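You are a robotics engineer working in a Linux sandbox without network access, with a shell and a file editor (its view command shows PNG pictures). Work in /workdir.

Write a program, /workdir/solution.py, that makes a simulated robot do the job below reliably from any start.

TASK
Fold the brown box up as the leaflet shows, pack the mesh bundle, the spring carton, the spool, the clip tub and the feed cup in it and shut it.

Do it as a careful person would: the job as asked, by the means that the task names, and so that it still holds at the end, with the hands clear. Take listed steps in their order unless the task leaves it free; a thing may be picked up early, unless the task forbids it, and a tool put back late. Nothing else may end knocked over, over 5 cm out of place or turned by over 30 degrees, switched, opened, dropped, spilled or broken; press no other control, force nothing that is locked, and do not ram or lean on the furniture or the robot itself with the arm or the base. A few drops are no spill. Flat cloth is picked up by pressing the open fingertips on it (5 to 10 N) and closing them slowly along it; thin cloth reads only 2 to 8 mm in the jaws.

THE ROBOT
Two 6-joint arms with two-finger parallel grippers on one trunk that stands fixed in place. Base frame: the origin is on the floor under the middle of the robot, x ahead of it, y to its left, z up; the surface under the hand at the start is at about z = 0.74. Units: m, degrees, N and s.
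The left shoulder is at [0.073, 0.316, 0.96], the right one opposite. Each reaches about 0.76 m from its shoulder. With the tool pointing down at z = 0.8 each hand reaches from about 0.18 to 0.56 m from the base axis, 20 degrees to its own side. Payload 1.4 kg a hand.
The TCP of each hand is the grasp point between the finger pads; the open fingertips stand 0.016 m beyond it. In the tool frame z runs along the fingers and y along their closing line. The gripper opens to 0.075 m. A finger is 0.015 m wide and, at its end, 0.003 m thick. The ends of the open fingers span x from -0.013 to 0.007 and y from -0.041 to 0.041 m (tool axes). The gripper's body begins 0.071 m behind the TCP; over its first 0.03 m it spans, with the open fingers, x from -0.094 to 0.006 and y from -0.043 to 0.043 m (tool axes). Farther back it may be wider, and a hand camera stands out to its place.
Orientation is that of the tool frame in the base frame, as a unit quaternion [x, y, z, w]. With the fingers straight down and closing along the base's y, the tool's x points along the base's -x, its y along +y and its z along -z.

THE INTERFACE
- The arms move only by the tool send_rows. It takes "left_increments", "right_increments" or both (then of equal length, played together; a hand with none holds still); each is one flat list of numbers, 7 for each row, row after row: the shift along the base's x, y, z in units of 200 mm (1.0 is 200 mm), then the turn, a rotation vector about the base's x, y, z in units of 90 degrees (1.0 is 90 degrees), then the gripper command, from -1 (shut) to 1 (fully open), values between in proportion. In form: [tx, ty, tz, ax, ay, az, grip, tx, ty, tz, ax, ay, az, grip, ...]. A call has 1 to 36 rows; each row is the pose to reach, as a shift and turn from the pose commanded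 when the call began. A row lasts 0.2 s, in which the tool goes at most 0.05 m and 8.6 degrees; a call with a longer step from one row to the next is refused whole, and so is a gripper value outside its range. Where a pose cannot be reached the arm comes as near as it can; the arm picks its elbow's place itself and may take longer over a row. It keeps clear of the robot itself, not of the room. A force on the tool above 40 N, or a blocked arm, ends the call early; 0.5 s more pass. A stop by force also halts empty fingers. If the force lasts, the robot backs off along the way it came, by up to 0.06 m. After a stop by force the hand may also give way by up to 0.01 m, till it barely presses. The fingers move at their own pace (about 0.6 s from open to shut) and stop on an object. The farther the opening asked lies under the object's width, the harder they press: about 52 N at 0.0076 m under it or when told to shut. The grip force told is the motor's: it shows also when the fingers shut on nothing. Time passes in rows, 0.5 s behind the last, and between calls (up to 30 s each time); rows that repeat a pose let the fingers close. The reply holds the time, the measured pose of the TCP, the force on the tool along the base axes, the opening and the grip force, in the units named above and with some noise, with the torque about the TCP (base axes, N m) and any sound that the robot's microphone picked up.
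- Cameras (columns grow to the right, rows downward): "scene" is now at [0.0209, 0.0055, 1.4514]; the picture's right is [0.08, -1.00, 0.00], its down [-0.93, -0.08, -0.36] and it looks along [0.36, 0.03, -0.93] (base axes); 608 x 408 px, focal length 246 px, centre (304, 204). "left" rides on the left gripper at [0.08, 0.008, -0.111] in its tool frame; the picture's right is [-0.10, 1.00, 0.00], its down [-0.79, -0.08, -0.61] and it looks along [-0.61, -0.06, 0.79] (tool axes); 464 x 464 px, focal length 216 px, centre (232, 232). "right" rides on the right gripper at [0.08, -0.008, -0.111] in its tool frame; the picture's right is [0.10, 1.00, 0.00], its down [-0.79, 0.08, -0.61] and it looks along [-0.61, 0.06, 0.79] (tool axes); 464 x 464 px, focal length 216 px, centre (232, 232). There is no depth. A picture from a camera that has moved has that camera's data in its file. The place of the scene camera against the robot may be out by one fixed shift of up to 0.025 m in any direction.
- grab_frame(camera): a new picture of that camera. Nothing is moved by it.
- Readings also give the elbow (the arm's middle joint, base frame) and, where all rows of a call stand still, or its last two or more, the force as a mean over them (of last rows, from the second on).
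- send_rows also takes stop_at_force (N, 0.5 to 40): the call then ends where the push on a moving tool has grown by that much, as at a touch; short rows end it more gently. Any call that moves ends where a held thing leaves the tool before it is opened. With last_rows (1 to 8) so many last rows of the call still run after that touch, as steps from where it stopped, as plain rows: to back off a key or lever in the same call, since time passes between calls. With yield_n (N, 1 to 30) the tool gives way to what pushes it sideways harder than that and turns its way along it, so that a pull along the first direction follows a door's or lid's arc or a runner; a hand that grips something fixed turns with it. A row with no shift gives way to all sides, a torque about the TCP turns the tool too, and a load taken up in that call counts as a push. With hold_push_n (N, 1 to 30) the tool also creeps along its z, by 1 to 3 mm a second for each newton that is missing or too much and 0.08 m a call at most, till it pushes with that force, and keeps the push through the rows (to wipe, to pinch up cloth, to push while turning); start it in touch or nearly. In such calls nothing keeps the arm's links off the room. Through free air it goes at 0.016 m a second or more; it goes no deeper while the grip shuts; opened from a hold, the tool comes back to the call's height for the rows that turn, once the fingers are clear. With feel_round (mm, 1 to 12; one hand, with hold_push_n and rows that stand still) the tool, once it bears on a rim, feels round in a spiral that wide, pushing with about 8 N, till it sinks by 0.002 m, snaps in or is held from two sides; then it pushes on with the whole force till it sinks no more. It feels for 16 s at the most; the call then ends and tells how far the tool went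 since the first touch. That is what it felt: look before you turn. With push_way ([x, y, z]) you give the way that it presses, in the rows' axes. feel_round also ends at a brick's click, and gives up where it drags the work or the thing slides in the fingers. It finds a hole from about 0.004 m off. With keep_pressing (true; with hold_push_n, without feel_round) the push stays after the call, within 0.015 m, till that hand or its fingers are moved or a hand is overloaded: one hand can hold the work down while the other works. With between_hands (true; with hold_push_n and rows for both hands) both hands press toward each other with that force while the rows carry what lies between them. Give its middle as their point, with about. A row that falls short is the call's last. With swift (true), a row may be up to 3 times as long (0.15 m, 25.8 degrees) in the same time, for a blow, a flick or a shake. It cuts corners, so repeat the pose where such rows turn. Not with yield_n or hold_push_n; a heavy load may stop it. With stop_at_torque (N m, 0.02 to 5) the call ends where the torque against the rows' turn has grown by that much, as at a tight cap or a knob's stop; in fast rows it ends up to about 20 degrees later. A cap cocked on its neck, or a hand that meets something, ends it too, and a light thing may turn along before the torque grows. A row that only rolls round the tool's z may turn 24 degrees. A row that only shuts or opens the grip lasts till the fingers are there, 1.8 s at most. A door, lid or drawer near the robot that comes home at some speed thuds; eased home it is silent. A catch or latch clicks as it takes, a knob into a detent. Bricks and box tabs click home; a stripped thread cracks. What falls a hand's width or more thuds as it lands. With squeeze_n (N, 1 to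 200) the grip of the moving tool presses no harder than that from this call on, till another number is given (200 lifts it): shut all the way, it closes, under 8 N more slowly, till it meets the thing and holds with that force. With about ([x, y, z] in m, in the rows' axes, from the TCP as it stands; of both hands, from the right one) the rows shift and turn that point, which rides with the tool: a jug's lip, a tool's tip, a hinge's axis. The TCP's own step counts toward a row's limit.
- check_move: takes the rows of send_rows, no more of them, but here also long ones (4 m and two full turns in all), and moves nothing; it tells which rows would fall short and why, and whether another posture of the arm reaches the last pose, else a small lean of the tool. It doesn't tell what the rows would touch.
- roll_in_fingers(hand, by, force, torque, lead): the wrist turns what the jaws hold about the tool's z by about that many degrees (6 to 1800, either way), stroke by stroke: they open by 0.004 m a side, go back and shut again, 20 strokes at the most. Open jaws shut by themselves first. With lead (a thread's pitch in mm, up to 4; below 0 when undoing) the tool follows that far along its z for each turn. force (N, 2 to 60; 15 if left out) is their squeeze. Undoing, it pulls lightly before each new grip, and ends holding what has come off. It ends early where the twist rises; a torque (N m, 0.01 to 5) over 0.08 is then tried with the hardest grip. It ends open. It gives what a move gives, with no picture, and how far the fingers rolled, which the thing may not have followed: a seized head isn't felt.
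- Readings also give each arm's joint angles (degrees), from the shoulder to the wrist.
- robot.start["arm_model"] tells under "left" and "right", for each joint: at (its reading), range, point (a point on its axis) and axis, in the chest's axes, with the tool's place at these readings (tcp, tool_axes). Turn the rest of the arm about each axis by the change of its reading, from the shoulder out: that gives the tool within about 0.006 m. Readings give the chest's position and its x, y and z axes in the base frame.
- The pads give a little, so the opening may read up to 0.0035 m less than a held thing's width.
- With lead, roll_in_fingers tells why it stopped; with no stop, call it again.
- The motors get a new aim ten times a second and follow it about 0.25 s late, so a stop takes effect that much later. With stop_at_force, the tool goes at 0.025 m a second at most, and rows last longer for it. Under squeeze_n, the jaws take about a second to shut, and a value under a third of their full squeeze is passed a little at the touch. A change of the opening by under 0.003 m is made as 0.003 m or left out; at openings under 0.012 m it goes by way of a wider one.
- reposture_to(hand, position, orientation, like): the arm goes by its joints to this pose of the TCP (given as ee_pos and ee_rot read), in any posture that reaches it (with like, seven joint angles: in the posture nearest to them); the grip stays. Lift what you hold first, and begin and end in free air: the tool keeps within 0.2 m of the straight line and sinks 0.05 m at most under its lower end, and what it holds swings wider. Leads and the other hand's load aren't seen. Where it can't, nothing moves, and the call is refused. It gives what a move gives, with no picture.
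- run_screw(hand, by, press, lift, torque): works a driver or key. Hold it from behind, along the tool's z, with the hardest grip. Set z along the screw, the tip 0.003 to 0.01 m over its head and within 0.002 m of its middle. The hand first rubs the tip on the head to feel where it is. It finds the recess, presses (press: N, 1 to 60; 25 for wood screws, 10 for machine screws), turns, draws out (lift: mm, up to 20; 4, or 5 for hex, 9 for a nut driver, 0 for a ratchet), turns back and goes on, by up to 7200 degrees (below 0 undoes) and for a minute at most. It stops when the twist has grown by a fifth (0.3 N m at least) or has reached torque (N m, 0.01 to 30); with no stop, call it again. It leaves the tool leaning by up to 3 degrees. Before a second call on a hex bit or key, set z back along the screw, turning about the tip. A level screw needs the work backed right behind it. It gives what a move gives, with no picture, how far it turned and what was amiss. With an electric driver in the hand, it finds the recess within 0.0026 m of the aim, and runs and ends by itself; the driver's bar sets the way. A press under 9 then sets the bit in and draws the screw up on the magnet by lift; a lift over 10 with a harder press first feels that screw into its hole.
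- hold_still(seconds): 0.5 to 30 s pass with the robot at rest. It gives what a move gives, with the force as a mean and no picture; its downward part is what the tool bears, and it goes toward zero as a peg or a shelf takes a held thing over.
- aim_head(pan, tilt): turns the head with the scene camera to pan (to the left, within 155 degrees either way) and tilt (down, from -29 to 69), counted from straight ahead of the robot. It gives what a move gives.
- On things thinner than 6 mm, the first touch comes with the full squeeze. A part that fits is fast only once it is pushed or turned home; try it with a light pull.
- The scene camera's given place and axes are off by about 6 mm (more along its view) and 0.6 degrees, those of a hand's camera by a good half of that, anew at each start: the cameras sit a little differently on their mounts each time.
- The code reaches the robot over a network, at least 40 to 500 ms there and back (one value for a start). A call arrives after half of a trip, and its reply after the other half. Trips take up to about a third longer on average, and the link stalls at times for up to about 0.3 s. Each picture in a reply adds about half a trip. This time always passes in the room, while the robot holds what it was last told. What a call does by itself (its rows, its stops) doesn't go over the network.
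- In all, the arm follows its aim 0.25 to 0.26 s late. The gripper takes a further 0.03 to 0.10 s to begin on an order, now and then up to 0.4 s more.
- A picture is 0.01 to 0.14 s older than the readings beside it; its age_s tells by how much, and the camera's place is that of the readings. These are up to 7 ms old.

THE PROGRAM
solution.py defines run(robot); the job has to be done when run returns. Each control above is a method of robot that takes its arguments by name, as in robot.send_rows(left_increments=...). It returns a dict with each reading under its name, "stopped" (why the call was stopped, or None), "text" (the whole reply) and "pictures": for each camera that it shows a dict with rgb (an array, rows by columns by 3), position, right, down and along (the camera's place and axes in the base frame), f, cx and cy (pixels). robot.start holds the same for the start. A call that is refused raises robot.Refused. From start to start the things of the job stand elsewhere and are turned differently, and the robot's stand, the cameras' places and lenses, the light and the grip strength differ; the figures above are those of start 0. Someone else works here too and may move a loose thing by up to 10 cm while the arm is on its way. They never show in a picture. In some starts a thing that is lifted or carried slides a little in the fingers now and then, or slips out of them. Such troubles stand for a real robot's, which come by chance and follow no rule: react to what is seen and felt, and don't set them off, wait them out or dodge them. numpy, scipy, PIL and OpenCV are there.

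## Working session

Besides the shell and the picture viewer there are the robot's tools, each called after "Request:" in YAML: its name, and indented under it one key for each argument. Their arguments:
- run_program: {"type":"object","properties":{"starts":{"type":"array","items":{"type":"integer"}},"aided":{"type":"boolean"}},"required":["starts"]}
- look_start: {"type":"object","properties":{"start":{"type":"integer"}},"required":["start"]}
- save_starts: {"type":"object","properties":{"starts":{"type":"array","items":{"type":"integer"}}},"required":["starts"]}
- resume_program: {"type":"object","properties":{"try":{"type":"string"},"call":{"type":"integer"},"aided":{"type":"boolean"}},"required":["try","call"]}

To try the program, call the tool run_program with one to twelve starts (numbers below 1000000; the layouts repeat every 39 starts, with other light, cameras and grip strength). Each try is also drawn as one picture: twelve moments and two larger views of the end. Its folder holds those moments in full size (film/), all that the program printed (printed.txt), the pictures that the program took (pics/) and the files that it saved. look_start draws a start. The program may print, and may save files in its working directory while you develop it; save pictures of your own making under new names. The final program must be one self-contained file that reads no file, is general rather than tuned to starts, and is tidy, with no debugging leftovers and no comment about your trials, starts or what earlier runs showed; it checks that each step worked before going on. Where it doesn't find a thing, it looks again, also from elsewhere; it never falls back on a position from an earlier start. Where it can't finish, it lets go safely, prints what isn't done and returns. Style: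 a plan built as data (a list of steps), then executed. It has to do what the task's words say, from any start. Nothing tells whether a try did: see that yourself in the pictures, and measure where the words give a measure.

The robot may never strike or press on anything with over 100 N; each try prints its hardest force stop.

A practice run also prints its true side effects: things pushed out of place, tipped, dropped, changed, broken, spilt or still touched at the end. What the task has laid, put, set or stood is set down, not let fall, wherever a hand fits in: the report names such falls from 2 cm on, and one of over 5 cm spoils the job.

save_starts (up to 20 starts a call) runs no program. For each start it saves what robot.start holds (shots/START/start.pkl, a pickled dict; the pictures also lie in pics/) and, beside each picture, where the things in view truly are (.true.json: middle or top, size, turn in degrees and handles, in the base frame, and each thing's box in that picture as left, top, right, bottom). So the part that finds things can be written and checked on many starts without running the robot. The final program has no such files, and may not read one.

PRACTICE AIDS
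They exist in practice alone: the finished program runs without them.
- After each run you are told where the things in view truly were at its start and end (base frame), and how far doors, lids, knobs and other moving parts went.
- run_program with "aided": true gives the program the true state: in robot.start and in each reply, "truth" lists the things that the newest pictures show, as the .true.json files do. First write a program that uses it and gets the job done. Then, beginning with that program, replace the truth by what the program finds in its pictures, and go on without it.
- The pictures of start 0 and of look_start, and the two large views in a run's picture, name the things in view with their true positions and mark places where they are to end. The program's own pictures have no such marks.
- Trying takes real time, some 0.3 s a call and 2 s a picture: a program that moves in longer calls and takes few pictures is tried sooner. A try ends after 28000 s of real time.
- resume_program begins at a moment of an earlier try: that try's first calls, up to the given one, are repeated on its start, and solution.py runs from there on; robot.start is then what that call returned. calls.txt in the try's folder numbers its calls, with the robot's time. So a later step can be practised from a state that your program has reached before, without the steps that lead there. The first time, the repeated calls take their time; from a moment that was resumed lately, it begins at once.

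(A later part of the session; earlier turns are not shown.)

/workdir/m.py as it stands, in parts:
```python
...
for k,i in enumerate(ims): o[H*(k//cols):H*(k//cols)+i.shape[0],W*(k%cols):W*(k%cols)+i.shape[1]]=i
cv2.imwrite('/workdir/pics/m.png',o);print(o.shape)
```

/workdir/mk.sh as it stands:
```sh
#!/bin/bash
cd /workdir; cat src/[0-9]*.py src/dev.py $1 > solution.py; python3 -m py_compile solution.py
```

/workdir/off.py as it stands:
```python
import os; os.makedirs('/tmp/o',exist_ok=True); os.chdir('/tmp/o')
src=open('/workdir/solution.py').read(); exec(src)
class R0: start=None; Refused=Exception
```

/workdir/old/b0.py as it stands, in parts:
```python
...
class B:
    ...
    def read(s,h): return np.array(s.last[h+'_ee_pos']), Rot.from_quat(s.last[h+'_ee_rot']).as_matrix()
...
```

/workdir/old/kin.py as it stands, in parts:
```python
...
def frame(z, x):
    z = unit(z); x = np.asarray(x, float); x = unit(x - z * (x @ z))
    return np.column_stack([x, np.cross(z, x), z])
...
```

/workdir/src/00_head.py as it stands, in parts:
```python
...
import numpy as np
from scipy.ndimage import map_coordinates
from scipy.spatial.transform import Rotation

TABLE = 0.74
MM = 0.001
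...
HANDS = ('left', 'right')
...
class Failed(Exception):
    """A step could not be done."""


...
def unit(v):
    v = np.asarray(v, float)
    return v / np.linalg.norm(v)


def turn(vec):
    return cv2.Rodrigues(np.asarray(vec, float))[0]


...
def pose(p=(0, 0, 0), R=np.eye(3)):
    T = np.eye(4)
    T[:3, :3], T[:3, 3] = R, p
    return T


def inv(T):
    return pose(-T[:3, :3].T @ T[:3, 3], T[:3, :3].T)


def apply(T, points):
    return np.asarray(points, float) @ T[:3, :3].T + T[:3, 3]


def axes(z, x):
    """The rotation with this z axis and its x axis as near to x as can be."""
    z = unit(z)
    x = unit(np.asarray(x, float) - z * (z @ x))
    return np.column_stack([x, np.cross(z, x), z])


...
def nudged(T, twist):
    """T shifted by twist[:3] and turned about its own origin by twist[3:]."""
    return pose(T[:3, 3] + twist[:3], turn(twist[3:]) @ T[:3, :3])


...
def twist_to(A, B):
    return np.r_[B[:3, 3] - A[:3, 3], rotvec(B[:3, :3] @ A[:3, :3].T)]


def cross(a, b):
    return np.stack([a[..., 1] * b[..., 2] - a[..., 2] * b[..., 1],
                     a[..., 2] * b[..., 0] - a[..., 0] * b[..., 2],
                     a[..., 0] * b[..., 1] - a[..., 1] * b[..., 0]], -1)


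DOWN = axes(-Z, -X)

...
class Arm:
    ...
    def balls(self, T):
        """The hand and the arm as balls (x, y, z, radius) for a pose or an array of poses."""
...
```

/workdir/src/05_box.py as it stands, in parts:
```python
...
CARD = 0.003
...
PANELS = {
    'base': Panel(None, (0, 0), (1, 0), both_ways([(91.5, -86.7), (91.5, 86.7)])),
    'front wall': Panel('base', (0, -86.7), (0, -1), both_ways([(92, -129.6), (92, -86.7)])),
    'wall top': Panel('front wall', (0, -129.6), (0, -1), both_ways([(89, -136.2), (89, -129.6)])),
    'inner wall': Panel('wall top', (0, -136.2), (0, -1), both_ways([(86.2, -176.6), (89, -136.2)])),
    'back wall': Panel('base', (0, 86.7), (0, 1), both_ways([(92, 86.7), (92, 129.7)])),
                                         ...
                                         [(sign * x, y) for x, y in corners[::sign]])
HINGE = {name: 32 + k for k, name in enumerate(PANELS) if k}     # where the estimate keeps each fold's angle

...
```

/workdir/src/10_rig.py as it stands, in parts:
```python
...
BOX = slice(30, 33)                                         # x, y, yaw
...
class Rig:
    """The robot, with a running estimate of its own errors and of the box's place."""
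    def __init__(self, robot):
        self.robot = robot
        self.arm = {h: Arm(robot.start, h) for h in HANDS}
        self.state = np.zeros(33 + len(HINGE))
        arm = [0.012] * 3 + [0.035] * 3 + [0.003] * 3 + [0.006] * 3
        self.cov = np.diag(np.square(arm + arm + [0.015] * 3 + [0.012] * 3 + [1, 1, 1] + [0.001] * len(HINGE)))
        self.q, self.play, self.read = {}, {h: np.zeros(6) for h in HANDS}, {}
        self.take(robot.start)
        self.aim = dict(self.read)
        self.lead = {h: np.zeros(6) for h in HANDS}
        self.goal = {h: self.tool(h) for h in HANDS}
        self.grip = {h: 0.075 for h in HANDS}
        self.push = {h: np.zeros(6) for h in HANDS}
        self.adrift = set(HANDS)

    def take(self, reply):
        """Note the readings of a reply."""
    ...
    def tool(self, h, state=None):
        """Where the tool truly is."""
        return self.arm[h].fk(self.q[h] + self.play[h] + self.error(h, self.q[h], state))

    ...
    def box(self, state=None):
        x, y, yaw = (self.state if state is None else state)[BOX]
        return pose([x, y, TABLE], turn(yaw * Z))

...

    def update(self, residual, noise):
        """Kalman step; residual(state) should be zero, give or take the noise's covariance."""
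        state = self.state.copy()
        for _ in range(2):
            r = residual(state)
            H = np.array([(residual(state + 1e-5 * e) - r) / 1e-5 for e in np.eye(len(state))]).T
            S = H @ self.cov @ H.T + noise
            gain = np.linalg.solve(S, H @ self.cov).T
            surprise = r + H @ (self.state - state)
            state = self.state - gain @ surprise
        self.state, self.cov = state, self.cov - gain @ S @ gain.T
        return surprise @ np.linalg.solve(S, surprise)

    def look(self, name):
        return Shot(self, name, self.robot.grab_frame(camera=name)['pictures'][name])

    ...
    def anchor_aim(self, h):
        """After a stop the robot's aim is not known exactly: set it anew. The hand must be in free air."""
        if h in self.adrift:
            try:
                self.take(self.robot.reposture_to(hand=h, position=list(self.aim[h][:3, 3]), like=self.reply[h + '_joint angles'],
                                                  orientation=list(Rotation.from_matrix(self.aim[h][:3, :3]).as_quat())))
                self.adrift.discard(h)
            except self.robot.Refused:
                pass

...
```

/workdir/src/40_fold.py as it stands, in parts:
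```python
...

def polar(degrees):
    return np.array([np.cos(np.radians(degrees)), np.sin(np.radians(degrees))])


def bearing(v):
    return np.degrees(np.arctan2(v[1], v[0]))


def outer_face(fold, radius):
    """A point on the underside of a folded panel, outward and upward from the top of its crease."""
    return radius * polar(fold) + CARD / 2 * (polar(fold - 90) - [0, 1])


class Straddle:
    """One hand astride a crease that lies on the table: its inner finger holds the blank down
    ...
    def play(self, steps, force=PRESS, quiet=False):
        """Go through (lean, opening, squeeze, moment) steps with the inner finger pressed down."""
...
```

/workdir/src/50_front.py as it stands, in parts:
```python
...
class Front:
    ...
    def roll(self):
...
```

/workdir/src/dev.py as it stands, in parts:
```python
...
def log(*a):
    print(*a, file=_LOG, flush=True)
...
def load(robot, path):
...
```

```bash
cd /workdir && mkdir -p old && cp -r src old/src1
python3 - <<'EOF'
s=open('/workdir/src/05_box.py').read()
a=s.index("HINGE = {name")
s=s[:a]+'''NAMES = list(PANELS)
HINGE = {name: 32 + k for k, name in enumerate(NAMES) if k}      # where the estimate keeps each fold's angle
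FOLDS = slice(33, 32 + len(NAMES))
CARRIES = np.eye(len(NAMES), dtype=bool)                         # [a, b]: panel b turns with panel a
for k, name in enumerate(NAMES[1:], 1):
    CARRIES[:, k] |= CARRIES[:, NAMES.index(PANELS[name].parent)]


def panel_frames(folds):
    """For each panel, the motion that takes it from the flat blank to its place in the box's frame."""
    frames = [np.eye(4)]
    for name, fold in zip(NAMES[1:], folds):
        panel = PANELS[name]
        R = turn(panel.axis * fold)
        frames.append(frames[NAMES.index(panel.parent)] @ pose(panel.crease - R @ panel.crease, R))
    return np.array(frames)


def panel_corners(folds):
    return [apply(F, np.c_[panel.corners, np.full(len(panel.corners), CARD / 2)])
            for F, panel in zip(panel_frames(folds), PANELS.values())]


def flat_pose(place):
    return pose([place[0], place[1], TABLE], turn(place[2] * Z))
'''
open('/workdir/src/05_box.py','w').write(s)
EOF
cat > src/20_see.py <<'EOF'


# ---------------------------------------------------------------- pictures

class Shot:
    """A picture, in colours relative to the table's, and the readings that go with it."""

    def __init__(self, rig, name, picture):
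        self.name, self.f, self.centre = name, picture['f'], np.array([picture['cx'], picture['cy']]) - 0.5
        self.given = pose(picture['position'], axes(picture['along'], picture['right']))
        if name in HANDS:
            self.q, self.play = rig.q[name], rig.play[name]
        self.balls = np.vstack([rig.arm[h].balls(rig.tool(h)) for h in HANDS if h != name])
        self.colour = cv2.GaussianBlur(picture['rgb'].astype('f4'), (0, 0), 0.7) + 4
        if name not in rig.white:
            rig.white[name] = self.table_colour()
        self.colour /= rig.white[name]
        self.warmth = (self.colour[..., 0] - self.colour[..., 2]) / (self.colour[..., 0] + self.colour[..., 2])
        self.light = self.colour.mean(2)

    def table_colour(self):
        spots = np.stack(np.meshgrid(np.arange(0.33, 0.55, 0.005), np.arange(-0.55, 0.55, 0.005), TABLE), -1).reshape(-1, 3)
        colours = self.sample(self.colour, self.project(self.given, spots[~self.hides(self.given, spots)]), 0)
        level = colours.mean(1)
        grey = (level > 65) & (level < 190) & (np.ptp(colours, axis=1) < 0.27 * level)
        if grey.sum() < 50:
            raise Failed('the table is not in view')
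        return np.median(colours[grey], 0).astype('f4')

    def project(self, camera, points):
        local = apply(inv(camera), points)
        return self.centre + self.f * local[..., :2] / np.maximum(local[..., 2:], 1e-3)

    def rays(self, camera, pixels):
        return np.concatenate([(pixels - self.centre) / self.f, np.ones(pixels.shape[:-1] + (1,))], -1) @ camera[:3, :3].T

    def hides(self, camera, points):
        """Which points lie behind an arm."""
        sights, middles = points - camera[:3, 3], self.balls[:, :3] - camera[:3, 3]
        lengths = np.linalg.norm(sights, axis=-1, keepdims=True)
        along = np.clip(sights / lengths @ middles.T, 0, lengths)
        return ((middles ** 2).sum(1) - 2 * along * (sights / lengths @ middles.T) + along ** 2 < self.balls[:, 3] ** 2).any(-1)

    def sample(self, image, pixels, outside=np.nan):
        flat = pixels.reshape(-1, pixels.shape[-2] if pixels.ndim > 2 else 1, 2).astype('f4')
        values = cv2.remap(image, flat, None, cv2.INTER_LINEAR, borderValue=(outside,) * 3)
        return values.reshape(pixels.shape[:-1] + image.shape[2:])

    def plan_view(self, camera, centre, reach, cell, height=0.0):
        """The picture as seen from straight above on a level plane: its points and their colours."""
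        steps = np.arange(-round(reach / cell), round(reach / cell) + 1) * cell
        points = np.stack(np.meshgrid(centre[0] + steps, centre[1] + steps, TABLE + height, indexing='ij'), -1)[:, :, 0]
        return points, self.sample(self.colour, self.project(camera, points))


def warmth_of(colour):
    return (colour[..., 0] - colour[..., 2]) / (colour[..., 0] + colour[..., 2])


# ---------------------------------------------------------------- seeing the box

def panel_rims():
    """Points along the rim of every panel (panel, x, y, outward x, outward y), and the rims as half planes."""
    samples, planes = [], np.zeros((len(NAMES), 7, 3))
    for k, panel in enumerate(PANELS.values()):
        for j, (a, b) in enumerate(zip(panel.corners, np.roll(panel.corners, -1, 0))):
            d, length = unit(b - a), np.linalg.norm(b - a)
            planes[k, j] = d[1], -d[0], a @ [-d[1], d[0]]
            samples += [(k, *(a + t * d), d[1], -d[0]) for t in np.arange(0.003, length - 0.0029, 0.004) if length > 0.012]
    samples = np.array(samples)
    from_tab = np.where(samples[:, 2] < -0.176, abs(abs(samples[:, 1]) - 0.05), 1)
    samples[from_tab < 0.014, 2] -= 0.0029
    return samples[abs(from_tab - 0.016) > 0.003], planes


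RIMS, RIM_PLANES = panel_rims()


def first_hit(frames, origin, rays):
    """The nearest panel on each ray, and its distance in lengths of the ray."""
    start = np.einsum('pji,pj->pi', frames[:, :3, :3], origin - frames[:, :3, 3])
    ways = rays @ frames[:, :3, :3]
    far = (CARD / 2 - start[:, 2:]) / (ways[..., 2] + 1e-12)
    spots = start[:, None, :2] + far[..., None] * ways[..., :2]
    inside = (spots @ RIM_PLANES[:, :, :2].transpose(0, 2, 1) + RIM_PLANES[:, None, :, 2]).max(-1) <= 0.0005
    far = np.where(inside & (far > 0), far, np.inf)
    return far.argmin(0), far.min(0)


class Tracker:
    """Fits the camera's pose in the box's frame, and the folds, to the edges in a picture."""

    def __init__(self, rig, shot):
        self.shot, self.box, self.edge = shot, rig.box(), rig.edge
        self.camera, self.folds = inv(self.box) @ rig.camera(shot), rig.state[FOLDS].copy()
        self.first = self.camera, self.folds.copy()
        self.slopes = slopes(lambda s: self.change(inv(rig.box(s)) @ rig.camera(shot, s), s[FOLDS]), rig.state)
        self.floor = np.diag(np.square([0.0005] * 3 + [0.002] * 3 + [0.008] * len(self.folds)))
        self.prior = np.linalg.inv(self.slopes @ rig.cov @ self.slopes.T + np.diag(np.diag(self.floor) * (np.arange(20) < 6)))

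    def change(self, camera, folds):
        return np.r_[twist_to(self.first[0], camera), folds - self.first[1]]

    def contours(self, rims, folds):
        """Those of the rim points that should show as an edge: the point on the blank, its pixel,
        the way across the edge, and whether the table lies behind it."""
        shot, camera, frames, panel = self.shot, self.camera, panel_frames(folds), rims[:, 0].astype(int)
        R = frames[panel, :3, :3]
        low, out = (R[..., :2] @ rims[:, 1:3, None])[..., 0] + frames[panel, :3, 3], (R[..., :2] @ rims[:, 3:5, None])[..., 0]
        pixels = shot.project(camera, low)
        along = shot.project(camera, low + MM * cross(out, R[..., 2])) - pixels
        across = np.c_[along[:, 1], -along[:, 0]] / (np.linalg.norm(along, axis=1, keepdims=True) + 1e-9)
        across *= np.sign(((shot.project(camera, low + MM * out) - pixels) * across).sum(1, keepdims=True))
        upper = ((shot.project(camera, low + CARD * R[..., 2]) - pixels) * across).sum(1) > 0
        points = low + CARD * R[..., 2] * upper[:, None]
        pixels, depth = shot.project(camera, points), apply(inv(camera), points)[:, 2]
        beyond = shot.rays(camera, pixels + 2.5 * across)
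        behind, far = first_hit(frames, camera[:3, 3], beyond)
        ground = apply(self.box, camera[:3, 3] + beyond * (camera[2, 3] / np.maximum(-beyond[:, 2:], 1e-3)))[:, 0] - self.edge
        bare = np.isinf(far)
        slanted = abs((frames[behind, :3, 2] * R[..., 2]).sum(1)) < 0.8
        shows = (np.where(bare, (ground > 0.006) & (ground < 0.375), slanted & (far > depth + 0.001)) & (depth > 0.03)
                 & (first_hit(frames, camera[:3, 3], shot.rays(camera, pixels - 0.5 * across))[1] > depth - 0.006)
                 & (abs(pixels - shot.centre) < shot.centre - 4).all(1) & (np.linalg.norm(along, axis=1) > 0.25 * MM * shot.f / depth)
                 & ~shot.hides(self.box @ camera, apply(self.box, points)))
        return panel[shows], np.c_[rims[:, 1:3], CARD * upper][shows], pixels[shows], across[shows], bare[shows]

    def search(self, pixels, across, bare, radius):
        """The best edge within so many pixels of each: its offset, its strength, and whether the robot is not in the way."""
        steps = np.arange(-radius - 3, radius + 3.1, 0.5)
        line = pixels[:, None] + steps[None, :, None] * across[:, None]
        warmth, light = self.shot.sample(self.shot.warmth, line), self.shot.sample(self.shot.light, line, 0.01)
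        within, without = warmth[:, :-12] > 0.13, warmth[:, 12:] > 0.11
        outline = np.where(within & ~without & (light[:, 12:] > 0.45), (warmth[:, 4:-8] - warmth[:, 8:-4]) / 0.06, 0)
        shading = np.where(within & without, abs(np.log(light[:, 4:-8] / light[:, 8:-4])) / 0.12, 0)
        edge = np.nan_to_num(np.where(bare[:, None], outline, shading))
        k = np.clip((edge * (1 - 0.3 * abs(steps[6:-6]) / radius)).argmax(1), 1, edge.shape[1] - 2)
        a, peak, b = (edge[np.arange(len(k)), k + d] for d in (-1, 0, 1))
        middle = len(steps) // 2
        dark = (light[:, middle - 6:middle + 7:12] < 0.55) & ~(warmth[:, middle - 6:middle + 7:12] > 0.13)
        return steps[6:-6][k] + 0.5 * np.clip(0.5 * (a - b) / (a - 2 * peak + b - 1e-9), -1, 1), peak, ~dark.any(1)

    def scan(self, name, low, high, rims):
        """Try the angles of one fold; take the one whose edges show best."""
        k, scores, angles = NAMES.index(name), [], np.radians(np.arange(low, high + 1, 2.5))
        for angle in angles:
            self.folds[k - 1] = angle
            _, _, pixels, across, bare = self.contours(rims[CARRIES[k, rims[:, 0].astype(int)]], self.folds)
            offset, peak, free = self.search(pixels, across, bare, 2.5) if len(pixels) else np.zeros((3, 0))
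            scores.append((np.where(bare, 1, 0.5) * ((peak > 1) / (1 + (offset / 2) ** 2) - 0.4 * free)).sum())
        self.folds[k - 1] = angles[np.argmax(scores)] if max(scores) > 2 else self.first[1][k - 1]
        return max(scores)

    def refine(self, rims, radii):
        """Tells how many edge points fit, and their share of those that should."""
        shot, creases = self.shot, np.array([[p.crease, p.axis] for p in PANELS.values()])[1:]
        for radius in radii:
            panel, spots, pixels, across, bare = self.contours(rims, self.folds)
            if len(panel) < 10:
                return 0, 0.0
            offset, peak, free = self.search(pixels, across, bare, radius)
            target = (pixels * across).sum(1) + offset
            for _ in range(3):
                frames = panel_frames(self.folds)
                points = (frames[panel, :3, :3] @ spots[..., None])[..., 0] + frames[panel, :3, 3]
                local = apply(inv(self.camera), points)
                miss = (shot.project(self.camera, points) * across).sum(1) - target
                pull = shot.f / local[:, 2:] * np.c_[across, -(across * local[:, :2]).sum(1) / local[:, 2]] @ self.camera[:3, :3].T
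                pivots, ways = np.moveaxis(creases @ frames[1:, :3, :3].transpose(0, 2, 1), 1, 0)
                swings = (cross(ways, points[:, None] - pivots - frames[1:, :3, 3]) * pull[:, None]).sum(-1) * CARRIES[1:, panel].T
                J = np.c_[-pull, -cross(points - self.camera[:3, 3], pull), swings]
                spread = max(0.7, radius / 5) * np.where(bare, 1, 2.5)
                weight = (peak > 1) / (1 + (miss / spread) ** 2) / (1.5 * spread) ** 2
                self.info = J.T @ (J * weight[:, None])
                step = -np.linalg.solve(self.info + self.prior, J.T @ (weight * miss) + self.prior @ self.change(self.camera, self.folds))
                self.camera, self.folds = nudged(self.camera, step[:6]), self.folds + step[6:]
        fits = (peak > 1) & (abs(miss) < 1.5) & bare
        self.last = panel, pixels, bare, fits, free, (peak > 1) & (abs(miss) < 3)
        return fits.sum(), fits.sum() / max(1, (bare & (free | fits)).sum())

    def teach(self, rig):
        """Take the fit into the running estimate."""
        one, gain = np.eye(len(self.prior)), rig.cov @ self.slopes.T
        info = np.linalg.solve(one + self.info @ self.floor, self.info)
        rig.state = rig.state + gain @ self.prior @ self.change(self.camera, self.folds)
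        rig.cov = rig.cov - gain @ info @ np.linalg.solve(one + self.slopes @ gain @ info, gain.T)
        rig.cov = (rig.cov + rig.cov.T) / 2


def match_box(rig, shot, reach, yaws):
    """The box's place, near the believed one, at which it best covers the card-coloured ground."""
    cell, size, camera, best = 0.004, 95, rig.camera(shot), (0, None)
    points, colour = shot.plan_view(camera, rig.state[BOX], reach + size * cell, cell)
    warmth, seen = warmth_of(colour), (colour.mean(2) > 0.5) & (points[..., 0] > rig.edge)
    ground = np.where((warmth > 0.13) & (warmth < 0.5), 1, np.where((warmth < 0.13) & seen, -1, 0)).astype('f4')
    for yaw in rig.state[BOX][2] + np.radians(yaws):
        inside, box = np.zeros((2 * size + 1,) * 2, 'u1'), flat_pose([*rig.state[BOX][:2], yaw])
        for corners in panel_corners(rig.state[FOLDS]):
            sights = apply(box, corners) - camera[:3, 3]
            shadow = camera[:3, 3] + sights * (camera[2, 3] - TABLE) / np.maximum(-sights[:, 2:], 0.01) - box[:3, 3]
            cv2.fillPoly(inside, [np.round((shadow[:, 1::-1] / cell + size) * 16).astype('i4')], 1, shift=4)
        score = cv2.matchTemplate(ground, (2.0 * inside - cv2.dilate(inside, np.ones((17, 17)))).astype('f4'), cv2.TM_CCORR)
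        if score.max() > best[0]:
            row, column = np.unravel_index(score.argmax(), score.shape)
            best = score.max(), np.r_[points[row + size, column + size, :2], yaw]
    return best[1]


def fit_box(rig, shot, loose=(), start=None):
    """Learn from a picture where the box is and how it is folded; loose lists (panel, least angle, greatest angle)
    for the folds that may be anywhere in that range. Tells whether the picture fitted."""
    tracker, known = Tracker(rig, shot), np.ones(len(NAMES), bool)
    if start is not None:
        tracker.camera = inv(flat_pose(start)) @ rig.camera(shot)
    for name, _, _ in loose:
        known &= ~CARRIES[NAMES.index(name)]
    tracker.refine(RIMS[known[RIMS[:, 0].astype(int)]], (5, 3) if shot.name == 'scene' else (14, 9, 6, 4))
    for k, (name, low, high) in enumerate(loose):
        later = CARRIES[[NAMES.index(n) for n, _, _ in loose[k + 1:] if CARRIES[NAMES.index(name), NAMES.index(n)]]].any(0)
        tracker.scan(name, low, high, RIMS[~later[RIMS[:, 0].astype(int)]])
    count, share = tracker.refine(RIMS, (3, 2, 2) if shot.name == 'scene' else (5, 3, 3))
    rig.tracker, rig.quality = tracker, (count, round(share, 2))
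    if count < 40 or share < 0.6:
        return False
    tracker.teach(rig)
    return True
EOF
python3 - <<'EOF'
s=open('/workdir/src/00_head.py').read()
s=s.replace("from scipy.ndimage import map_coordinates\n","")
s=s.replace('''DOWN = axes(-Z, -X)''','''def polar(degrees):
    return np.array([np.cos(np.radians(degrees)), np.sin(np.radians(degrees))])


def bearing(v):
    return np.degrees(np.arctan2(v[1], v[0]))


def slopes(function, at):
    here = function(at)
    return np.array([(function(at + 1e-5 * e) - here) / 1e-5 for e in np.eye(len(at))]).T


DOWN = axes(-Z, -X)''')
s=s.replace('''    """A step could not be done."""
''','''    """An attempt at a step went wrong."""
''')
open('/workdir/src/00_head.py','w').write(s)
s=open('/workdir/src/10_rig.py').read()
s=s.replace("        self.adrift = set(HANDS)\n","        self.adrift = set(HANDS)\n        self.white, self.edge = {}, 0.2\n")
s=s.replace('''        x, y, yaw = (self.state if state is None else state)[BOX]
        return pose([x, y, TABLE], turn(yaw * Z))''','''        return flat_pose((self.state if state is None else state)[BOX])''')
a=s.index("    def update(self, residual"); b=s.index("    def look(self")
s=s[:a]+s[b:]
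open('/workdir/src/10_rig.py','w').write(s)
EOF
echo "def run(robot): pass" > e.py; ./mk.sh e.py
cat > /tmp/a.py <<'EOF'
exec(open('/workdir/off.py').read())
import json
for s in range(0,39,3):
    st=pickle.load(open(f'/workdir/shots/{s}/start.pkl','rb')); t={}
    for c in ('scene','left','right'): t.update({x['name']:x for x in json.load(open(f'/workdir/shots/{s}/pics/000_{c}.true.json'))['things']})
    class R: start=st
    rig=Rig(R); rig.state[BOX]=0.42,0.05,0; rig.edge=t['brown box']['centre'][0]-0.19
    out=[]; t0=time.time()
    for c in ('scene','left','right'):
        sh=Shot(rig,c,st['pictures'][c])
        m=match_box(rig,sh,0.3,np.r_[-51:52:3,129:232:3]) if c=='scene' else match_box(rig,sh,0.08,np.arange(-9,10,1.5))
        if c=='scene': rig.state[BOX]=m
        ok=m is not None and fit_box(rig,sh,start=m); out+=[c[0],int(ok),*map(float,rig.quality),np.r_[(rig.state[BOX][:2]-t['brown box']['centre'][:2])*1000,(np.degrees(rig.state[32])-t['brown box']['yaw']+180)%360-180]]
    print(s,*out,round(time.time()-t0,1))
EOF
python3 /tmp/a.py
```

```text
0 s 1 268.0 0.99 [  9.4 -15.5  -0.2] l 1 166.0 0.98 [ 1.1 -5.6 -0.4] r 1 301.0 0.98 [7.7 0.6 0.1] 0.6
3 s 1 206.0 0.73 [ 13.4 -15.2  -0.2] l 1 176.0 0.99 [14.   1.1 -0.1] r 1 197.0 0.98 [13.   3.1 -0.4] 0.6
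6 s 1 270.0 0.99 [-17.6  -0.7   0.2] l 1 185.0 0.98 [-7.9  2.3  0.1] r 1 311.0 0.99 [5.6 1.6 1.1] 0.6
9 s 1 337.0 0.98 [ 0.  -8.6  0. ] l 1 243.0 0.97 [-5.3 11.   0.3] r 1 136.0 0.95 [-0.   8.1  1. ] 0.6
12 s 1 276.0 0.91 [ 4.3 20.6 -0.1] l 1 218.0 0.91 [ 4.5  5.1 -0.2] r 1 136.0 0.88 [5.6 4.9 0.1] 0.6
15 s 1 276.0 0.99 [-21.   -3.   -0.3] l 1 284.0 0.98 [ 3.3 -1.2 -0.6] r 1 256.0 0.97 [-0.4  1.1 -0.8] 0.6
18 s 1 335.0 0.99 [ 0.5 20.8 -0.2] l 1 255.0 0.98 [-0.1  6.6 -0.5] r 1 142.0 0.97 [-4.2  4.4 -1.1] 0.6
21 s 1 248.0 0.97 [-24.    0.2   0.1] l 1 150.0 0.99 [ 5.7  0.2 -0. ] r 1 147.0 0.98 [-0.8 -3.9 -0.5] 0.6
24 s 1 280.0 0.98 [-11.2  -8.9  -0.4] l 1 238.0 1.0 [ 5.7  1.7 -0.7] r 1 320.0 0.99 [ 7.9  3.9 -0.3] 0.6
27 s 1 335.0 0.98 [-23.4   6.9   0.2] l 1 235.0 0.98 [13.2 -0.1 -0.3] r 1 104.0 0.93 [14.5  3.1  0.1] 0.6
30 s 1 244.0 0.98 [ 9.3 11.6 -0.7] l 1 266.0 0.97 [ 2.7  6.5 -0.5] r 1 281.0 0.96 [ 3.   5.8 -0.4] 0.6
33 s 1 207.0 0.98 [ 3.4 -7.5  0. ] l 1 242.0 0.99 [ 5.5 -4.  -0.2] r 1 293.0 0.99 [-1.8 -3.3 -0.6] 0.6
36 s 1 137.0 0.9 [13.9 12.2  0.6] l 1 218.0 0.95 [ 4.  -0.3  0.2] r 1 244.0 0.98 [6.8 2.2 0.4] 0.6
```

```bash
cd /workdir && cat > src/25_things.py <<'EOF'


# ---------------------------------------------------------------- seeing the things and the table

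class Thing:
    """One of the things to pack. Sizes in millimetres; tint tells its colour from (red, green, blue),
    and that colour reaches so deep down from its top."""

    def __init__(self, name, size, tint, deep, squeeze):
        self.name, self.tint, self.deep, self.squeeze = name, tint, deep * MM, squeeze
        self.length, self.width, self.height = np.multiply(size, MM)
        self.round = self.length == self.width
        self.radius = self.length / 2 if self.round else np.hypot(self.length, self.width) / 2

    def outline(self, place):
        """Its rim on the table when it stands at (x, y, yaw)."""
        rim = polar(np.arange(0, 360, 15)).T if self.round else np.array([(1, 1), (-1, 1), (-1, -1), (1, -1)])
        return apply(flat_pose(place), np.c_[rim * [self.length / 2, self.width / 2], np.zeros(len(rim))])


THINGS = {thing.name: thing for thing in (
    Thing('mesh bundle', (79, 54, 21), lambda r, g, b: (r < 0.68 * g) & (b < 0.98 * g), 14, 14),
    Thing('spring carton', (70, 36, 26), lambda r, g, b: (b < 0.45 * g) & (r > g) & (r < 2 * g), 26, 14),
    Thing('spool', (50, 50, 24), lambda r, g, b: (r < 0.6 * b) & (g < 0.88 * b), 24, 16),
    Thing('clip tub', (49, 49, 29), lambda r, g, b: g < 0.46 * r, 6, 14),
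    Thing('feed cup', (42, 42, 30), None, 0, 12))}


def find_rim(thing, colour, cell):
    """How well a thin pale ring of the thing's size shows round each cell."""
    blue = cv2.GaussianBlur(np.log(np.nan_to_num(colour[..., 2], nan=1)), (0, 0), 0.0012 / cell)
    pale = (abs(warmth_of(colour)) < 0.17) & (colour[..., 2] > 0.7)

    def at(image, radius, way):
        return np.roll(image, -np.round(radius * way / cell).astype(int), (0, 1))
    radius = thing.radius - 0.0015
    return np.mean([np.clip(at(blue, radius, way) - np.maximum(at(blue, radius - 0.006, way), at(blue, radius + 0.006, way)), -0.05, 0.15)
                    * at(pale, radius, way) for way in polar(np.arange(0, 360, 15)).T], 0) / 0.1


def find_thing(rig, shot, thing, centre, reach, floor=0.0):
    """Where (x, y, yaw) a thing stands within reach of a point, and how well it shows there (about 1 when plainly)."""
    camera, cell = rig.camera(shot), 0.002 if reach > 0.15 else 0.001
    points, colour = shot.plan_view(camera, centre, reach + 0.07, cell, floor + thing.height)
    allowed = (abs(points[..., :2] - centre[:2]).max(-1) <= reach) & (points[..., 0] > rig.edge)
    if thing.tint is None:
        score = cv2.GaussianBlur(find_rim(thing, colour, cell), (0, 0), 1) * allowed
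        return np.r_[points.reshape(-1, 3)[score.argmax(), :2], 0], score.max()
    tinted = thing.tint(*np.moveaxis(colour, -1, 0)).astype('f4')
    near = points.reshape(-1, 3)[(cv2.blur(tinted, (round(thing.length / cell),) * 2) * allowed).argmax()]
    if reach > 0.15:
        return find_thing(rig, shot, thing, near, 0.03, floor)
    row, column = np.round((near - points[0, 0])[:2] / cell).astype(int)
    part, best = (slice(max(0, row - 85), row + 86), slice(max(0, column - 85), column + 86)), (0, np.r_[near[:2], 0])
    for yaw in np.radians([0] if thing.round else np.arange(0, 180, 3)):
        top = thing.outline([*near[:2], yaw]) + (floor + thing.height) * Z
        foot = top + (camera[:3, 3] - top + thing.deep * Z) * thing.deep / (camera[2, 3] - top[0, 2] + thing.deep)
        inside = np.zeros((131, 131), 'u1')
        cv2.fillConvexPoly(inside, cv2.convexHull(np.round(((np.vstack([top, foot]) - near)[:, 1::-1] / cell + 65) * 16).astype('i4')), 1, shift=4)
        pattern = cv2.GaussianBlur((2.0 * inside - cv2.dilate(inside, np.ones((25, 25)))).astype('f4'), (0, 0), 2.5)
        score = cv2.matchTemplate(tinted[part], pattern, cv2.TM_CCORR) / inside.sum()
        if score.max() > best[0]:
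            best = score.max(), np.r_[points[part][65:, 65:][np.unravel_index(score.argmax(), score.shape)][:2], yaw]
    return best[1], best[0] / 0.6
EOF
./mk.sh e.py
cat > /tmp/a.py <<'EOF'
exec(open('/workdir/off.py').read())
import json
res={}; views=[]; t0=time.time()
for s in range(0,39):
    st=pickle.load(open(f'/workdir/shots/{s}/start.pkl','rb')); t={}; tc={}
    for c in ('scene','left','right'): tc[c]={x['name']:x for x in json.load(open(f'/workdir/shots/{s}/pics/000_{c}.true.json'))['things']}; t.update(tc[c])
    class R: start=st
    rig=Rig(R); b=t['brown box']; true=np.r_[b['centre'][:2],np.radians(b['yaw'])]; rig.state[BOX]=true; rig.edge=true[0]-0.21
    rig.cov[30,30]=rig.cov[31,31]=rig.cov[32,32]=1e-7
    for c in ('scene','left','right'):
        sh=Shot(rig,c,st['pictures'][c])
        m=match_box(rig,sh,0.08,np.arange(-9,10,1.5))
        if m is None or not fit_box(rig,sh,start=m): continue
        if c=='scene': views.append((s,sh.plan_view(rig.camera(sh),(.45,0),.8,.005)[1][90:250]))
        for n,th in THINGS.items():
            vis=n in tc[c] and 'box' in tc[c][n]
            if c!='scene' and not vis: continue
            p,q=find_thing(rig,sh,th,*((np.array([.45,0]),.65) if c=='scene' else (np.array(t[n]['centre'])+.02,.1)))
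            if n not in t: continue
            P=np.array(t[n]['centre']); hid=bool(sh.hides(rig.camera(sh),th.outline([*P[:2],np.radians(t[n]['yaw'])])+.01*Z).any())
            res.setdefault((n,c=='scene'),[]).append((s,np.linalg.norm(p[:2]-P[:2])*1000,0 if th.round else (np.degrees(p[2])-t[n]['yaw']+90)%180-90,q,hid or not vis))
for k,v in sorted(res.items()):
    v=np.array(v); f=v[v[:,4]==0]; ok=f[:,1]<14
    print(k,len(f),'err',np.percentile(f[ok,1],[50,90,100]),'yaw',abs(f[ok,2]).max().round(),'q',np.percentile(f[ok,3]*10,[0,10,50]),'wrong',[(int(r[0]),int(r[1]),int(r[3]*10),int(r[4])) for r in v if r[1]>=14 and (r[3]>.2 or not r[4])])
print(time.time()-t0)
pickle.dump(views,open('/tmp/views.pkl','wb'))
ims=[np.nan_to_num(v[::-1,::-1,::-1]*110).clip(0,255).astype('u1').copy() for s,v in views[:20]]
for (s,_),i in zip(views,ims):
    cv2.putText(i,str(s),(2,12),0,.45,(0,255,255))
    for y in (-.6,-.5,.5,.6): cv2.line(i,(int(160-y/.005),0),(int(160-y/.005),160),(0,0,255) if abs(y)>.55 else (255,0,0))
cv2.imwrite('/workdir/pics/m.png',np.vstack([np.hstack(ims[k:k+4]) for k in range(0,20,4)]))
EOF
python3 /tmp/a.py
```

```text
('clip tub', False) 53 err [ 2.2  6.3 13.3] yaw 0.0 q [ 0.2  5.2 10.6] wrong [(6, 25, 0, 0), (8, 18, 0, 0), (9, 14, 2, 0), (14, 212, 0, 0), (25, 25, 0, 0), (34, 19, 1, 0)]
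('clip tub', True) 15 err [2.2 3.8 5. ] yaw 0.0 q [10.1 10.1 11. ] wrong [(1, 15, 2, 1)]
('feed cup', False) 40 err [2.1 5.2 8.1] yaw 0.0 q [ 2.2  5.5 10.5] wrong [(8, 100, 0, 0), (25, 126, 1, 0)]
('feed cup', True) 20 err [2.  3.7 4.5] yaw 0.0 q [4.2 4.7 6.6] wrong [(7, 257, 2, 1), (15, 609, 2, 1)]
('mesh bundle', False) 49 err [ 4.5  9.4 12.2] yaw 18.0 q [2.6 3.1 4.4] wrong [(2, 16, 2, 0), (6, 50, 3, 0), (14, 34, 3, 0), (22, 38, 4, 0), (24, 66, 0, 0), (26, 51, 0, 0), (30, 41, 5, 0), (31, 30, 2, 0), (32, 15, 3, 0), (33, 51, 1, 0), (34, 15, 4, 0), (36, 57, 0, 0)]
('mesh bundle', True) 22 err [4.7 7.1 9.2] yaw 17.0 q [1.1 3.3 4.5] wrong [(0, 15, 3, 0), (6, 39, 1, 0), (10, 49, 1, 0), (18, 48, 1, 0), (26, 47, 3, 1)]
('spool', False) 48 err [ 3.4  9.1 13.2] yaw 0.0 q [0.5 2.4 3.7] wrong [(3, 21, 3, 0), (10, 22, 1, 0), (14, 47, 0, 0), (31, 18, 0, 0), (32, 14, 2, 0), (36, 35, 0, 0)]
('spool', True) 21 err [ 2.8 11.2 13.9] yaw 0.0 q [2.1 2.5 3.4] wrong [(14, 38, 0, 0), (18, 15, 1, 0), (20, 15, 1, 0), (29, 14, 1, 0)]
('spring carton', False) 41 err [ 2.5 10.2 13.3] yaw 33.0 q [ 0.7  9.4 13.2] wrong [(8, 24, 2, 0), (10, 43, 3, 0), (11, 18, 8, 0), (15, 26, 3, 0), (17, 45, 0, 0), (18, 212, 0, 0), (19, 37, 0, 0), (26, 53, 0, 0), (33, 25, 5, 1), (35, 212, 0, 0), (37, 15, 10, 0), (37, 16, 8, 0)]
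('spring carton', True) 23 err [2.  3.5 4.5] yaw 6.0 q [11.9 12.7 12.9] wrong [(3, 16, 7, 1), (23, 29, 3, 1)]
46.52317261695862
```

View /workdir/pics/m.png

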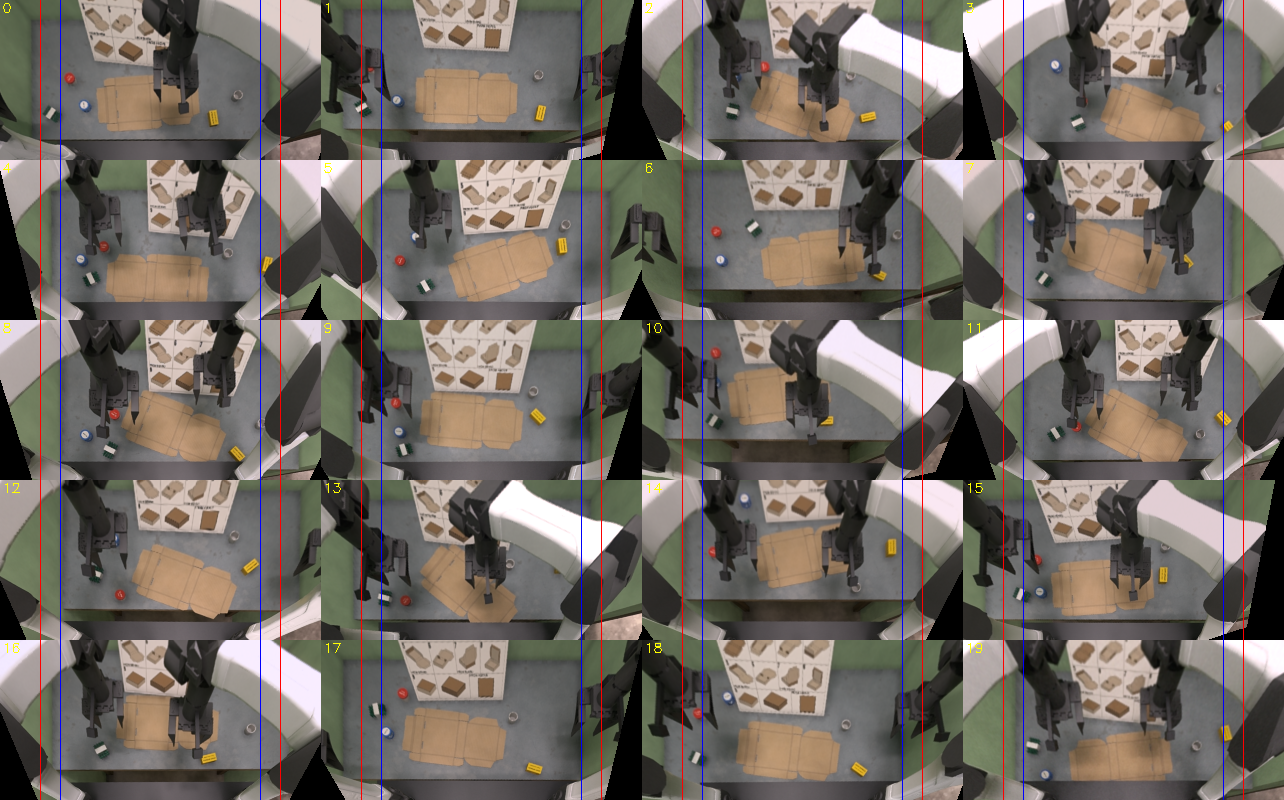

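```bash
cd /workdir && cat > /tmp/b.py <<'EOF'
exec(open('/workdir/off.py').read())
import json
np.set_printoptions(precision=2)
tiles={}
for s in (0,6,9,14,18,20,26,33,17,29):
    st=pickle.load(open(f'/workdir/shots/{s}/start.pkl','rb'))
    class R: start=st
    rig=Rig(R)
    for c in ('scene','left'):
        t={x['name']:x for x in json.load(open(f'/workdir/shots/{s}/pics/000_{c}.true.json'))['things']}
        sh=Shot(rig,c,st['pictures'][c])
        for n in ('mesh bundle','spool'):
            if 'box' in t.get(n,{}):
                b=t[n]['box']; r=int(max(b[2]-b[0],b[3]-b[1])*.6)+3; p=cv2.getRectSubPix(sh.colour,(2*r,2*r),((b[0]+b[2])/2,(b[1]+b[3])/2))
                q=p.reshape(-1,3); key=(q[:,1]-q[:,0])/(q[:,1]+q[:,0]) if n[0]=='m' else -warmth_of(q); o=np.argsort(-key)
                if s in (6,18,20): print(s,c,n,q[o[len(o)//30]],q[o[len(o)//7]],q[o[len(o)//4]],q[q.mean(1).argmax()])
                tiles.setdefault((n,c),[]).append(cv2.resize((p[...,::-1]*110).clip(0,255).astype('u1'),(110,110),interpolation=cv2.INTER_CUBIC))
cv2.imwrite('/workdir/pics/m.png',np.vstack([np.hstack((v+[v[0]*0]*10)[:10]) for v in tiles.values()]))
EOF
python3 /tmp/b.py
```

```text
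6 scene mesh bundle [0.4  0.57 0.46] [0.77 0.84 0.8 ] [1.04 1.05 1.04] [2.08 1.98 1.98]
6 scene spool [0.53 0.65 0.94] [0.83 0.92 1.16] [0.98 1.   1.13] [2.04 1.95 1.96]
6 left spool [0.26 0.35 0.53] [0.8  0.95 1.3 ] [1.2  1.26 1.54] [1.94 1.85 1.85]
18 scene mesh bundle [0.39 0.57 0.49] [0.78 0.85 0.82] [0.98 1.   1.01] [1.93 1.85 1.79]
18 scene spool [0.46 0.56 0.78] [0.64 0.7  0.86] [1.29 1.32 1.52] [1.92 1.84 1.82]
18 left mesh bundle [0.32 0.52 0.43] [0.65 0.8  0.73] [0.98 1.   1.  ] [2.01 1.9  1.87]
18 left spool [0.55 0.69 1.02] [0.49 0.57 0.75] [0.73 0.79 0.95] [1.99 1.89 1.87]
20 scene mesh bundle [0.2  0.44 0.32] [0.4  0.55 0.48] [0.87 0.91 0.88] [1.72 1.59 1.6 ]
20 scene spool [0.56 0.67 0.93] [0.75 0.82 1.01] [0.95 0.96 1.13] [1.72 1.6  1.64]
20 left mesh bundle [0.3  0.52 0.42] [0.51 0.63 0.55] [0.85 0.87 0.87] [1.55 1.45 1.49]
20 left spool [0.55 0.65 0.87] [0.51 0.59 0.67] [1.07 1.1  1.28] [1.54 1.44 1.48]
```

View /workdir/pics/m.png

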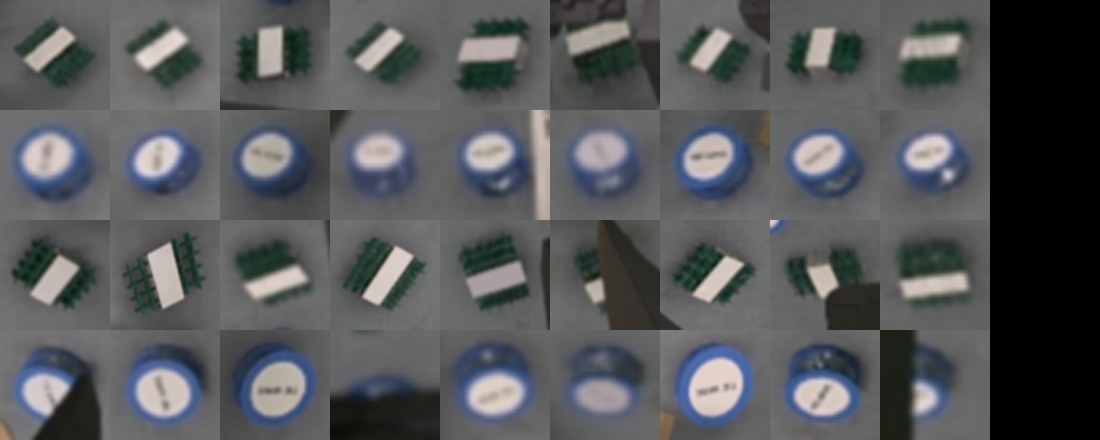

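```bash
cd /workdir && cat > /tmp/ed.py <<'EOF'
s=open('/workdir/src/25_things.py').read()
s=s.replace('''    """One of the things to pack. Sizes in millimetres; tint tells its colour from (red, green, blue),
    and that colour reaches so deep down from its top."""

    def __init__(self, name, size, tint, deep, squeeze):
        self.name, self.tint, self.deep, self.squeeze = name, tint, deep * MM, squeeze
''','''    """One of the things to pack. Sizes in millimetres; tint tells its colour from (red, green, blue),
    that colour reaches so deep down from its top, and label is the share of its top that is white."""

    def __init__(self, name, size, squeeze, tint=None, deep=0, label=None):
        self.name, self.squeeze, self.tint, self.deep, self.label = name, squeeze, tint, deep * MM, label
''')
s=s.replace('''    def outline(self, place):''','''    def outline(self, place, share=1):''').replace("rim * [self.length / 2, self.width / 2],","rim * [self.length / 2, self.width / 2] * share,")
a=s.index("    Thing('mesh"); b=s.index("def find_rim")
s=s[:a]+'''    Thing('mesh bundle', (79, 54, 21), 14, lambda r, g, b: (r < 0.84 * g) & (b < 0.96 * g) & (b > r) & (g < 0.85), 14, (0.28, 1)),
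    Thing('spring carton', (70, 36, 26), 14, lambda r, g, b: (b < 0.45 * g) & (r > g) & (r < 2 * g), 26),
    Thing('spool', (50, 50, 24), 16, lambda r, g, b: (r < 0.78 * b) & (g < 0.88 * b), 24, 0.72),
    Thing('clip tub', (49, 49, 29), 14, lambda r, g, b: g < 0.46 * r, 6),
    Thing('feed cup', (42, 42, 30), 12))}


def pattern(points, margin):
    """A template in cells of a millimetre: the shape round these points, less a margin outside it."""
    inside = np.zeros((131, 131), 'u1')
    cv2.fillConvexPoly(inside, cv2.convexHull(np.round((points[:, 1::-1] / MM + 65) * 16).astype('i4')), 1, shift=4)
    return cv2.GaussianBlur((2.0 * inside - cv2.dilate(inside, np.ones((2 * margin + 1,) * 2))).astype('f4'), (0, 0), 2) / inside.sum()


'''+s[b:]
a=s.index("        inside = np.zeros((131, 131), 'u1')\n        cv2.fillConvexPoly(inside, cv2.convexHull(np.round(((np.vstack"); b=s.index("        if score.max() > best[0]")
s=s[:a]+'''        score = cv2.matchTemplate(tinted[part], pattern(np.vstack([top, foot]) - near, 12), cv2.TM_CCORR)
        if thing.label:
            label = cv2.matchTemplate(white[part], pattern(thing.outline([0, 0, yaw], thing.label), 5), cv2.TM_CCORR)
            score = np.clip(score, 0, 0.3) * (1 + 2 * label) + 0.2 * score
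'''+s[b:]
s=s.replace("    row, column = np.round((near","    white = np.nan_to_num(np.clip((colour.min(2) - 1) / 0.4, 0, 1))\n    row, column = np.round((near")
s=s.replace("best[0] / 0.6","best[0] / 0.7")
open('/workdir/src/25_things.py','w').write(s)
EOF
python3 /tmp/ed.py; ./mk.sh e.py; sed -i 's/for n,th in THINGS.items():/for n,th in list(THINGS.items())[0:3:2]:/' /tmp/a.py; python3 /tmp/a.py
```

```text
Traceback (most recent call last):
  File "/tmp/a.py", line 18, in <module>
    p,q=find_thing(rig,sh,th,*((np.array([.45,0]),.65) if c=='scene' else (np.array(t[n]['centre'])+.02,.1)))
        ~~~~~~~~~~^^^^^^^^^^^^^^^^^^^^^^^^^^^^^^^^^^^^^^^^^^^^^^^^^^^^^^^^^^^^^^^^^^^^^^^^^^^^^^^^^^^^^^^^^^^
  File "<string>", line 782, in find_thing
  File "<string>", line 789, in find_thing
cv2.error: OpenCV(4.12.0) /io/opencv/modules/imgproc/src/templmatch.cpp:1168: error: (-215:Assertion failed) (depth == CV_8U || depth == CV_32F) && type == _templ.type() && _img.dims() <= 2 in function 'matchTemplate'
```

```bash
cd /workdir && sed -i "s#(0, 0), 2) / inside.sum()#(0, 0), 2) / float(inside.sum())#" src/25_things.py; ./mk.sh e.py; python3 /tmp/a.py
```

```text
('mesh bundle', False) 49 err [2.8 5.8 8.5] yaw 8.0 q [ 7.3  9.7 12.2] wrong [(22, 38, 5, 0), (24, 74, 0, 0), (26, 33, 1, 0), (31, 32, 4, 0), (36, 54, 2, 0), (38, 48, 5, 1)]
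('mesh bundle', True) 22 err [2.9 4.1 4.2] yaw 2.0 q [10.5 11.6 12.2] wrong [(37, 45, 3, 1)]
('spool', False) 48 err [ 3.6 10.2 13. ] yaw 0.0 q [ 3.7  8.5 11.7] wrong [(3, 22, 6, 0), (10, 24, 2, 0), (14, 47, 2, 0), (32, 16, 3, 0), (36, 17, 1, 0)]
('spool', True) 21 err [2.2 3.2 5. ] yaw 0.0 q [10.2 11.5 12.1] wrong [(2, 29, 3, 1), (10, 18, 4, 1), (12, 16, 5, 1), (36, 21, 4, 1)]
35.78804683685303
```

```bash
cd /workdir && sed -i 's#for way in polar(np.arange(0, 360, 15)).T\], 0) / 0.1#for way in polar(np.arange(0, 360, 15)).T], 0) / 0.053#' src/25_things.py && cat >> src/25_things.py <<'EOF'


def bare_table(rig, shot):
    """A plan view of the table: its points, their colours, and which of them show the bare top."""
    points, colour = shot.plan_view(rig.camera(shot), (0.45, 0), 0.7, 0.004)
    return points, colour, (np.ptp(colour, axis=2) < 0.13 * colour.mean(2)) & (abs(colour.mean(2) - 1) < 0.38)


def find_table(rig, shot):
    """Find the table's front edge and the foot of the leaflet."""
    points, colour, bare = bare_table(rig, shot)
    x, y = points[:, 0, 0], points[0, :, 1]
    top = (bare | (warmth_of(colour) > 0.13) & (colour.mean(2) > 0.9))[:, abs(y) < 0.45].mean(1)
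    rig.edge = x[np.argmax((np.convolve(top > 0.6 * top.max(), np.ones(10))[9:] == 10) & (x > 0.16))]
    white = (colour.min(2) > 1.3) & ~shot.hides(rig.camera(shot), points) & (x > rig.state[BOX][0] + 0.1)[:, None]
    white = cv2.morphologyEx(white.astype('u1'), cv2.MORPH_OPEN, np.ones((1, 12)))
    foot = np.argmax(white.sum(1) > 35)
    if not foot:
        raise Failed('the leaflet is not in view')
    across = y[white[foot:foot + 6].any(0)]
    rig.leaflet = np.array([x[foot] - 0.006, min(across[0], across[-1] - 0.42), max(across[-1], across[0] + 0.42)])
EOF
./mk.sh e.py; cat > /tmp/b.py <<'EOF'
exec(open('/workdir/off.py').read())
import json
ims=[]
for s in range(0,39):
    st=pickle.load(open(f'/workdir/shots/{s}/start.pkl','rb')); t={}
    for c in ('scene','left','right'): t.update({x['name']:x for x in json.load(open(f'/workdir/shots/{s}/pics/000_{c}.true.json'))['things']})
    class R: start=st
    rig=Rig(R); b=t['brown box']; true=np.r_[b['centre'][:2],np.radians(b['yaw'])]; rig.state[BOX]=true; rig.edge=true[0]-0.21
    rig.cov[30,30]=rig.cov[31,31]=rig.cov[32,32]=1e-7
    sh=Shot(rig,'scene',st['pictures']['scene']); fit_box(rig,sh,start=match_box(rig,sh,0.08,np.arange(-9,10,1.5)))
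    try: find_table(rig,sh)
    except Failed as e: print(s,e); continue
    print(f"{s}:{true[0]*1000:.0f} e{rig.edge*1000:.0f} l{(rig.leaflet[0]-rig.edge)*1000:.0f} w{np.ptp(rig.leaflet[1:])*1000:.0f}",end=' | ')
    if s>=20:
        p,c,bare=bare_table(rig,sh); im=np.nan_to_num(c[...,::-1]*110).clip(0,255).astype('u1'); im[bare,0]=200; k=lambda v,o: int(round((v-o)/.004))+175
        im[k(rig.edge,.45)]=0,0,255; im[k(rig.leaflet[0],.45),k(rig.leaflet[1],0):k(rig.leaflet[2],0)]=0,0,255; ims.append(im[80:250][::-1,::-1])
cv2.imwrite('/workdir/pics/m.png',np.vstack([np.hstack(ims[k:k+3]) for k in range(0,12,3)]))
EOF
python3 /tmp/b.py
```

```text
0:380 e202 l386 w548 | 1:415 e254 l390 w424 | 2:376 e202 l502 w712 | 3:312 e190 l318 w644 | 4:286 e190 l342 w448 | 5:343 e162 l370 w420 | 6:410 e254 l394 w428 | 7:392 e202 l398 w512 | 8:378 e162 l378 w660 | 9:394 e162 l370 w428 | 10:516 e302 l318 w660 | 11:377 e202 l390 w652 | 12:409 e254 l378 w428 | 13:392 e202 l386 w668 | 14:508 e302 l390 w488 | 15:357 e202 l386 w544 | 16:482 e254 l378 w656 | 17:411 e202 l402 w432 | 18:345 e162 l362 w424 | 19:300 e194 l302 w584 | 20:386 e202 l390 w428 | 21:387 e202 l370 w428 | 22:444 e254 l374 w492 | 23:519 e302 l318 w664 | 24:370 e162 l390 w676 | 25:378 e202 l398 w428 | 26:381 e202 l362 w428 | 27:403 e202 l374 w440 | 28:392 e202 l366 w552 | 29:486 e302 l398 w424 | 30:418 e254 l366 w556 | 31:458 e302 l366 w548 | 32:410 e202 l378 w568 | 33:382 e202 l358 w660 | 34:497 e302 l366 w848 | 35:374 e202 l382 w588 | 36:432 e254 l490 w872 | 37:469 e302 l298 w648 | 38:486 e306 l354 w852 | 
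```

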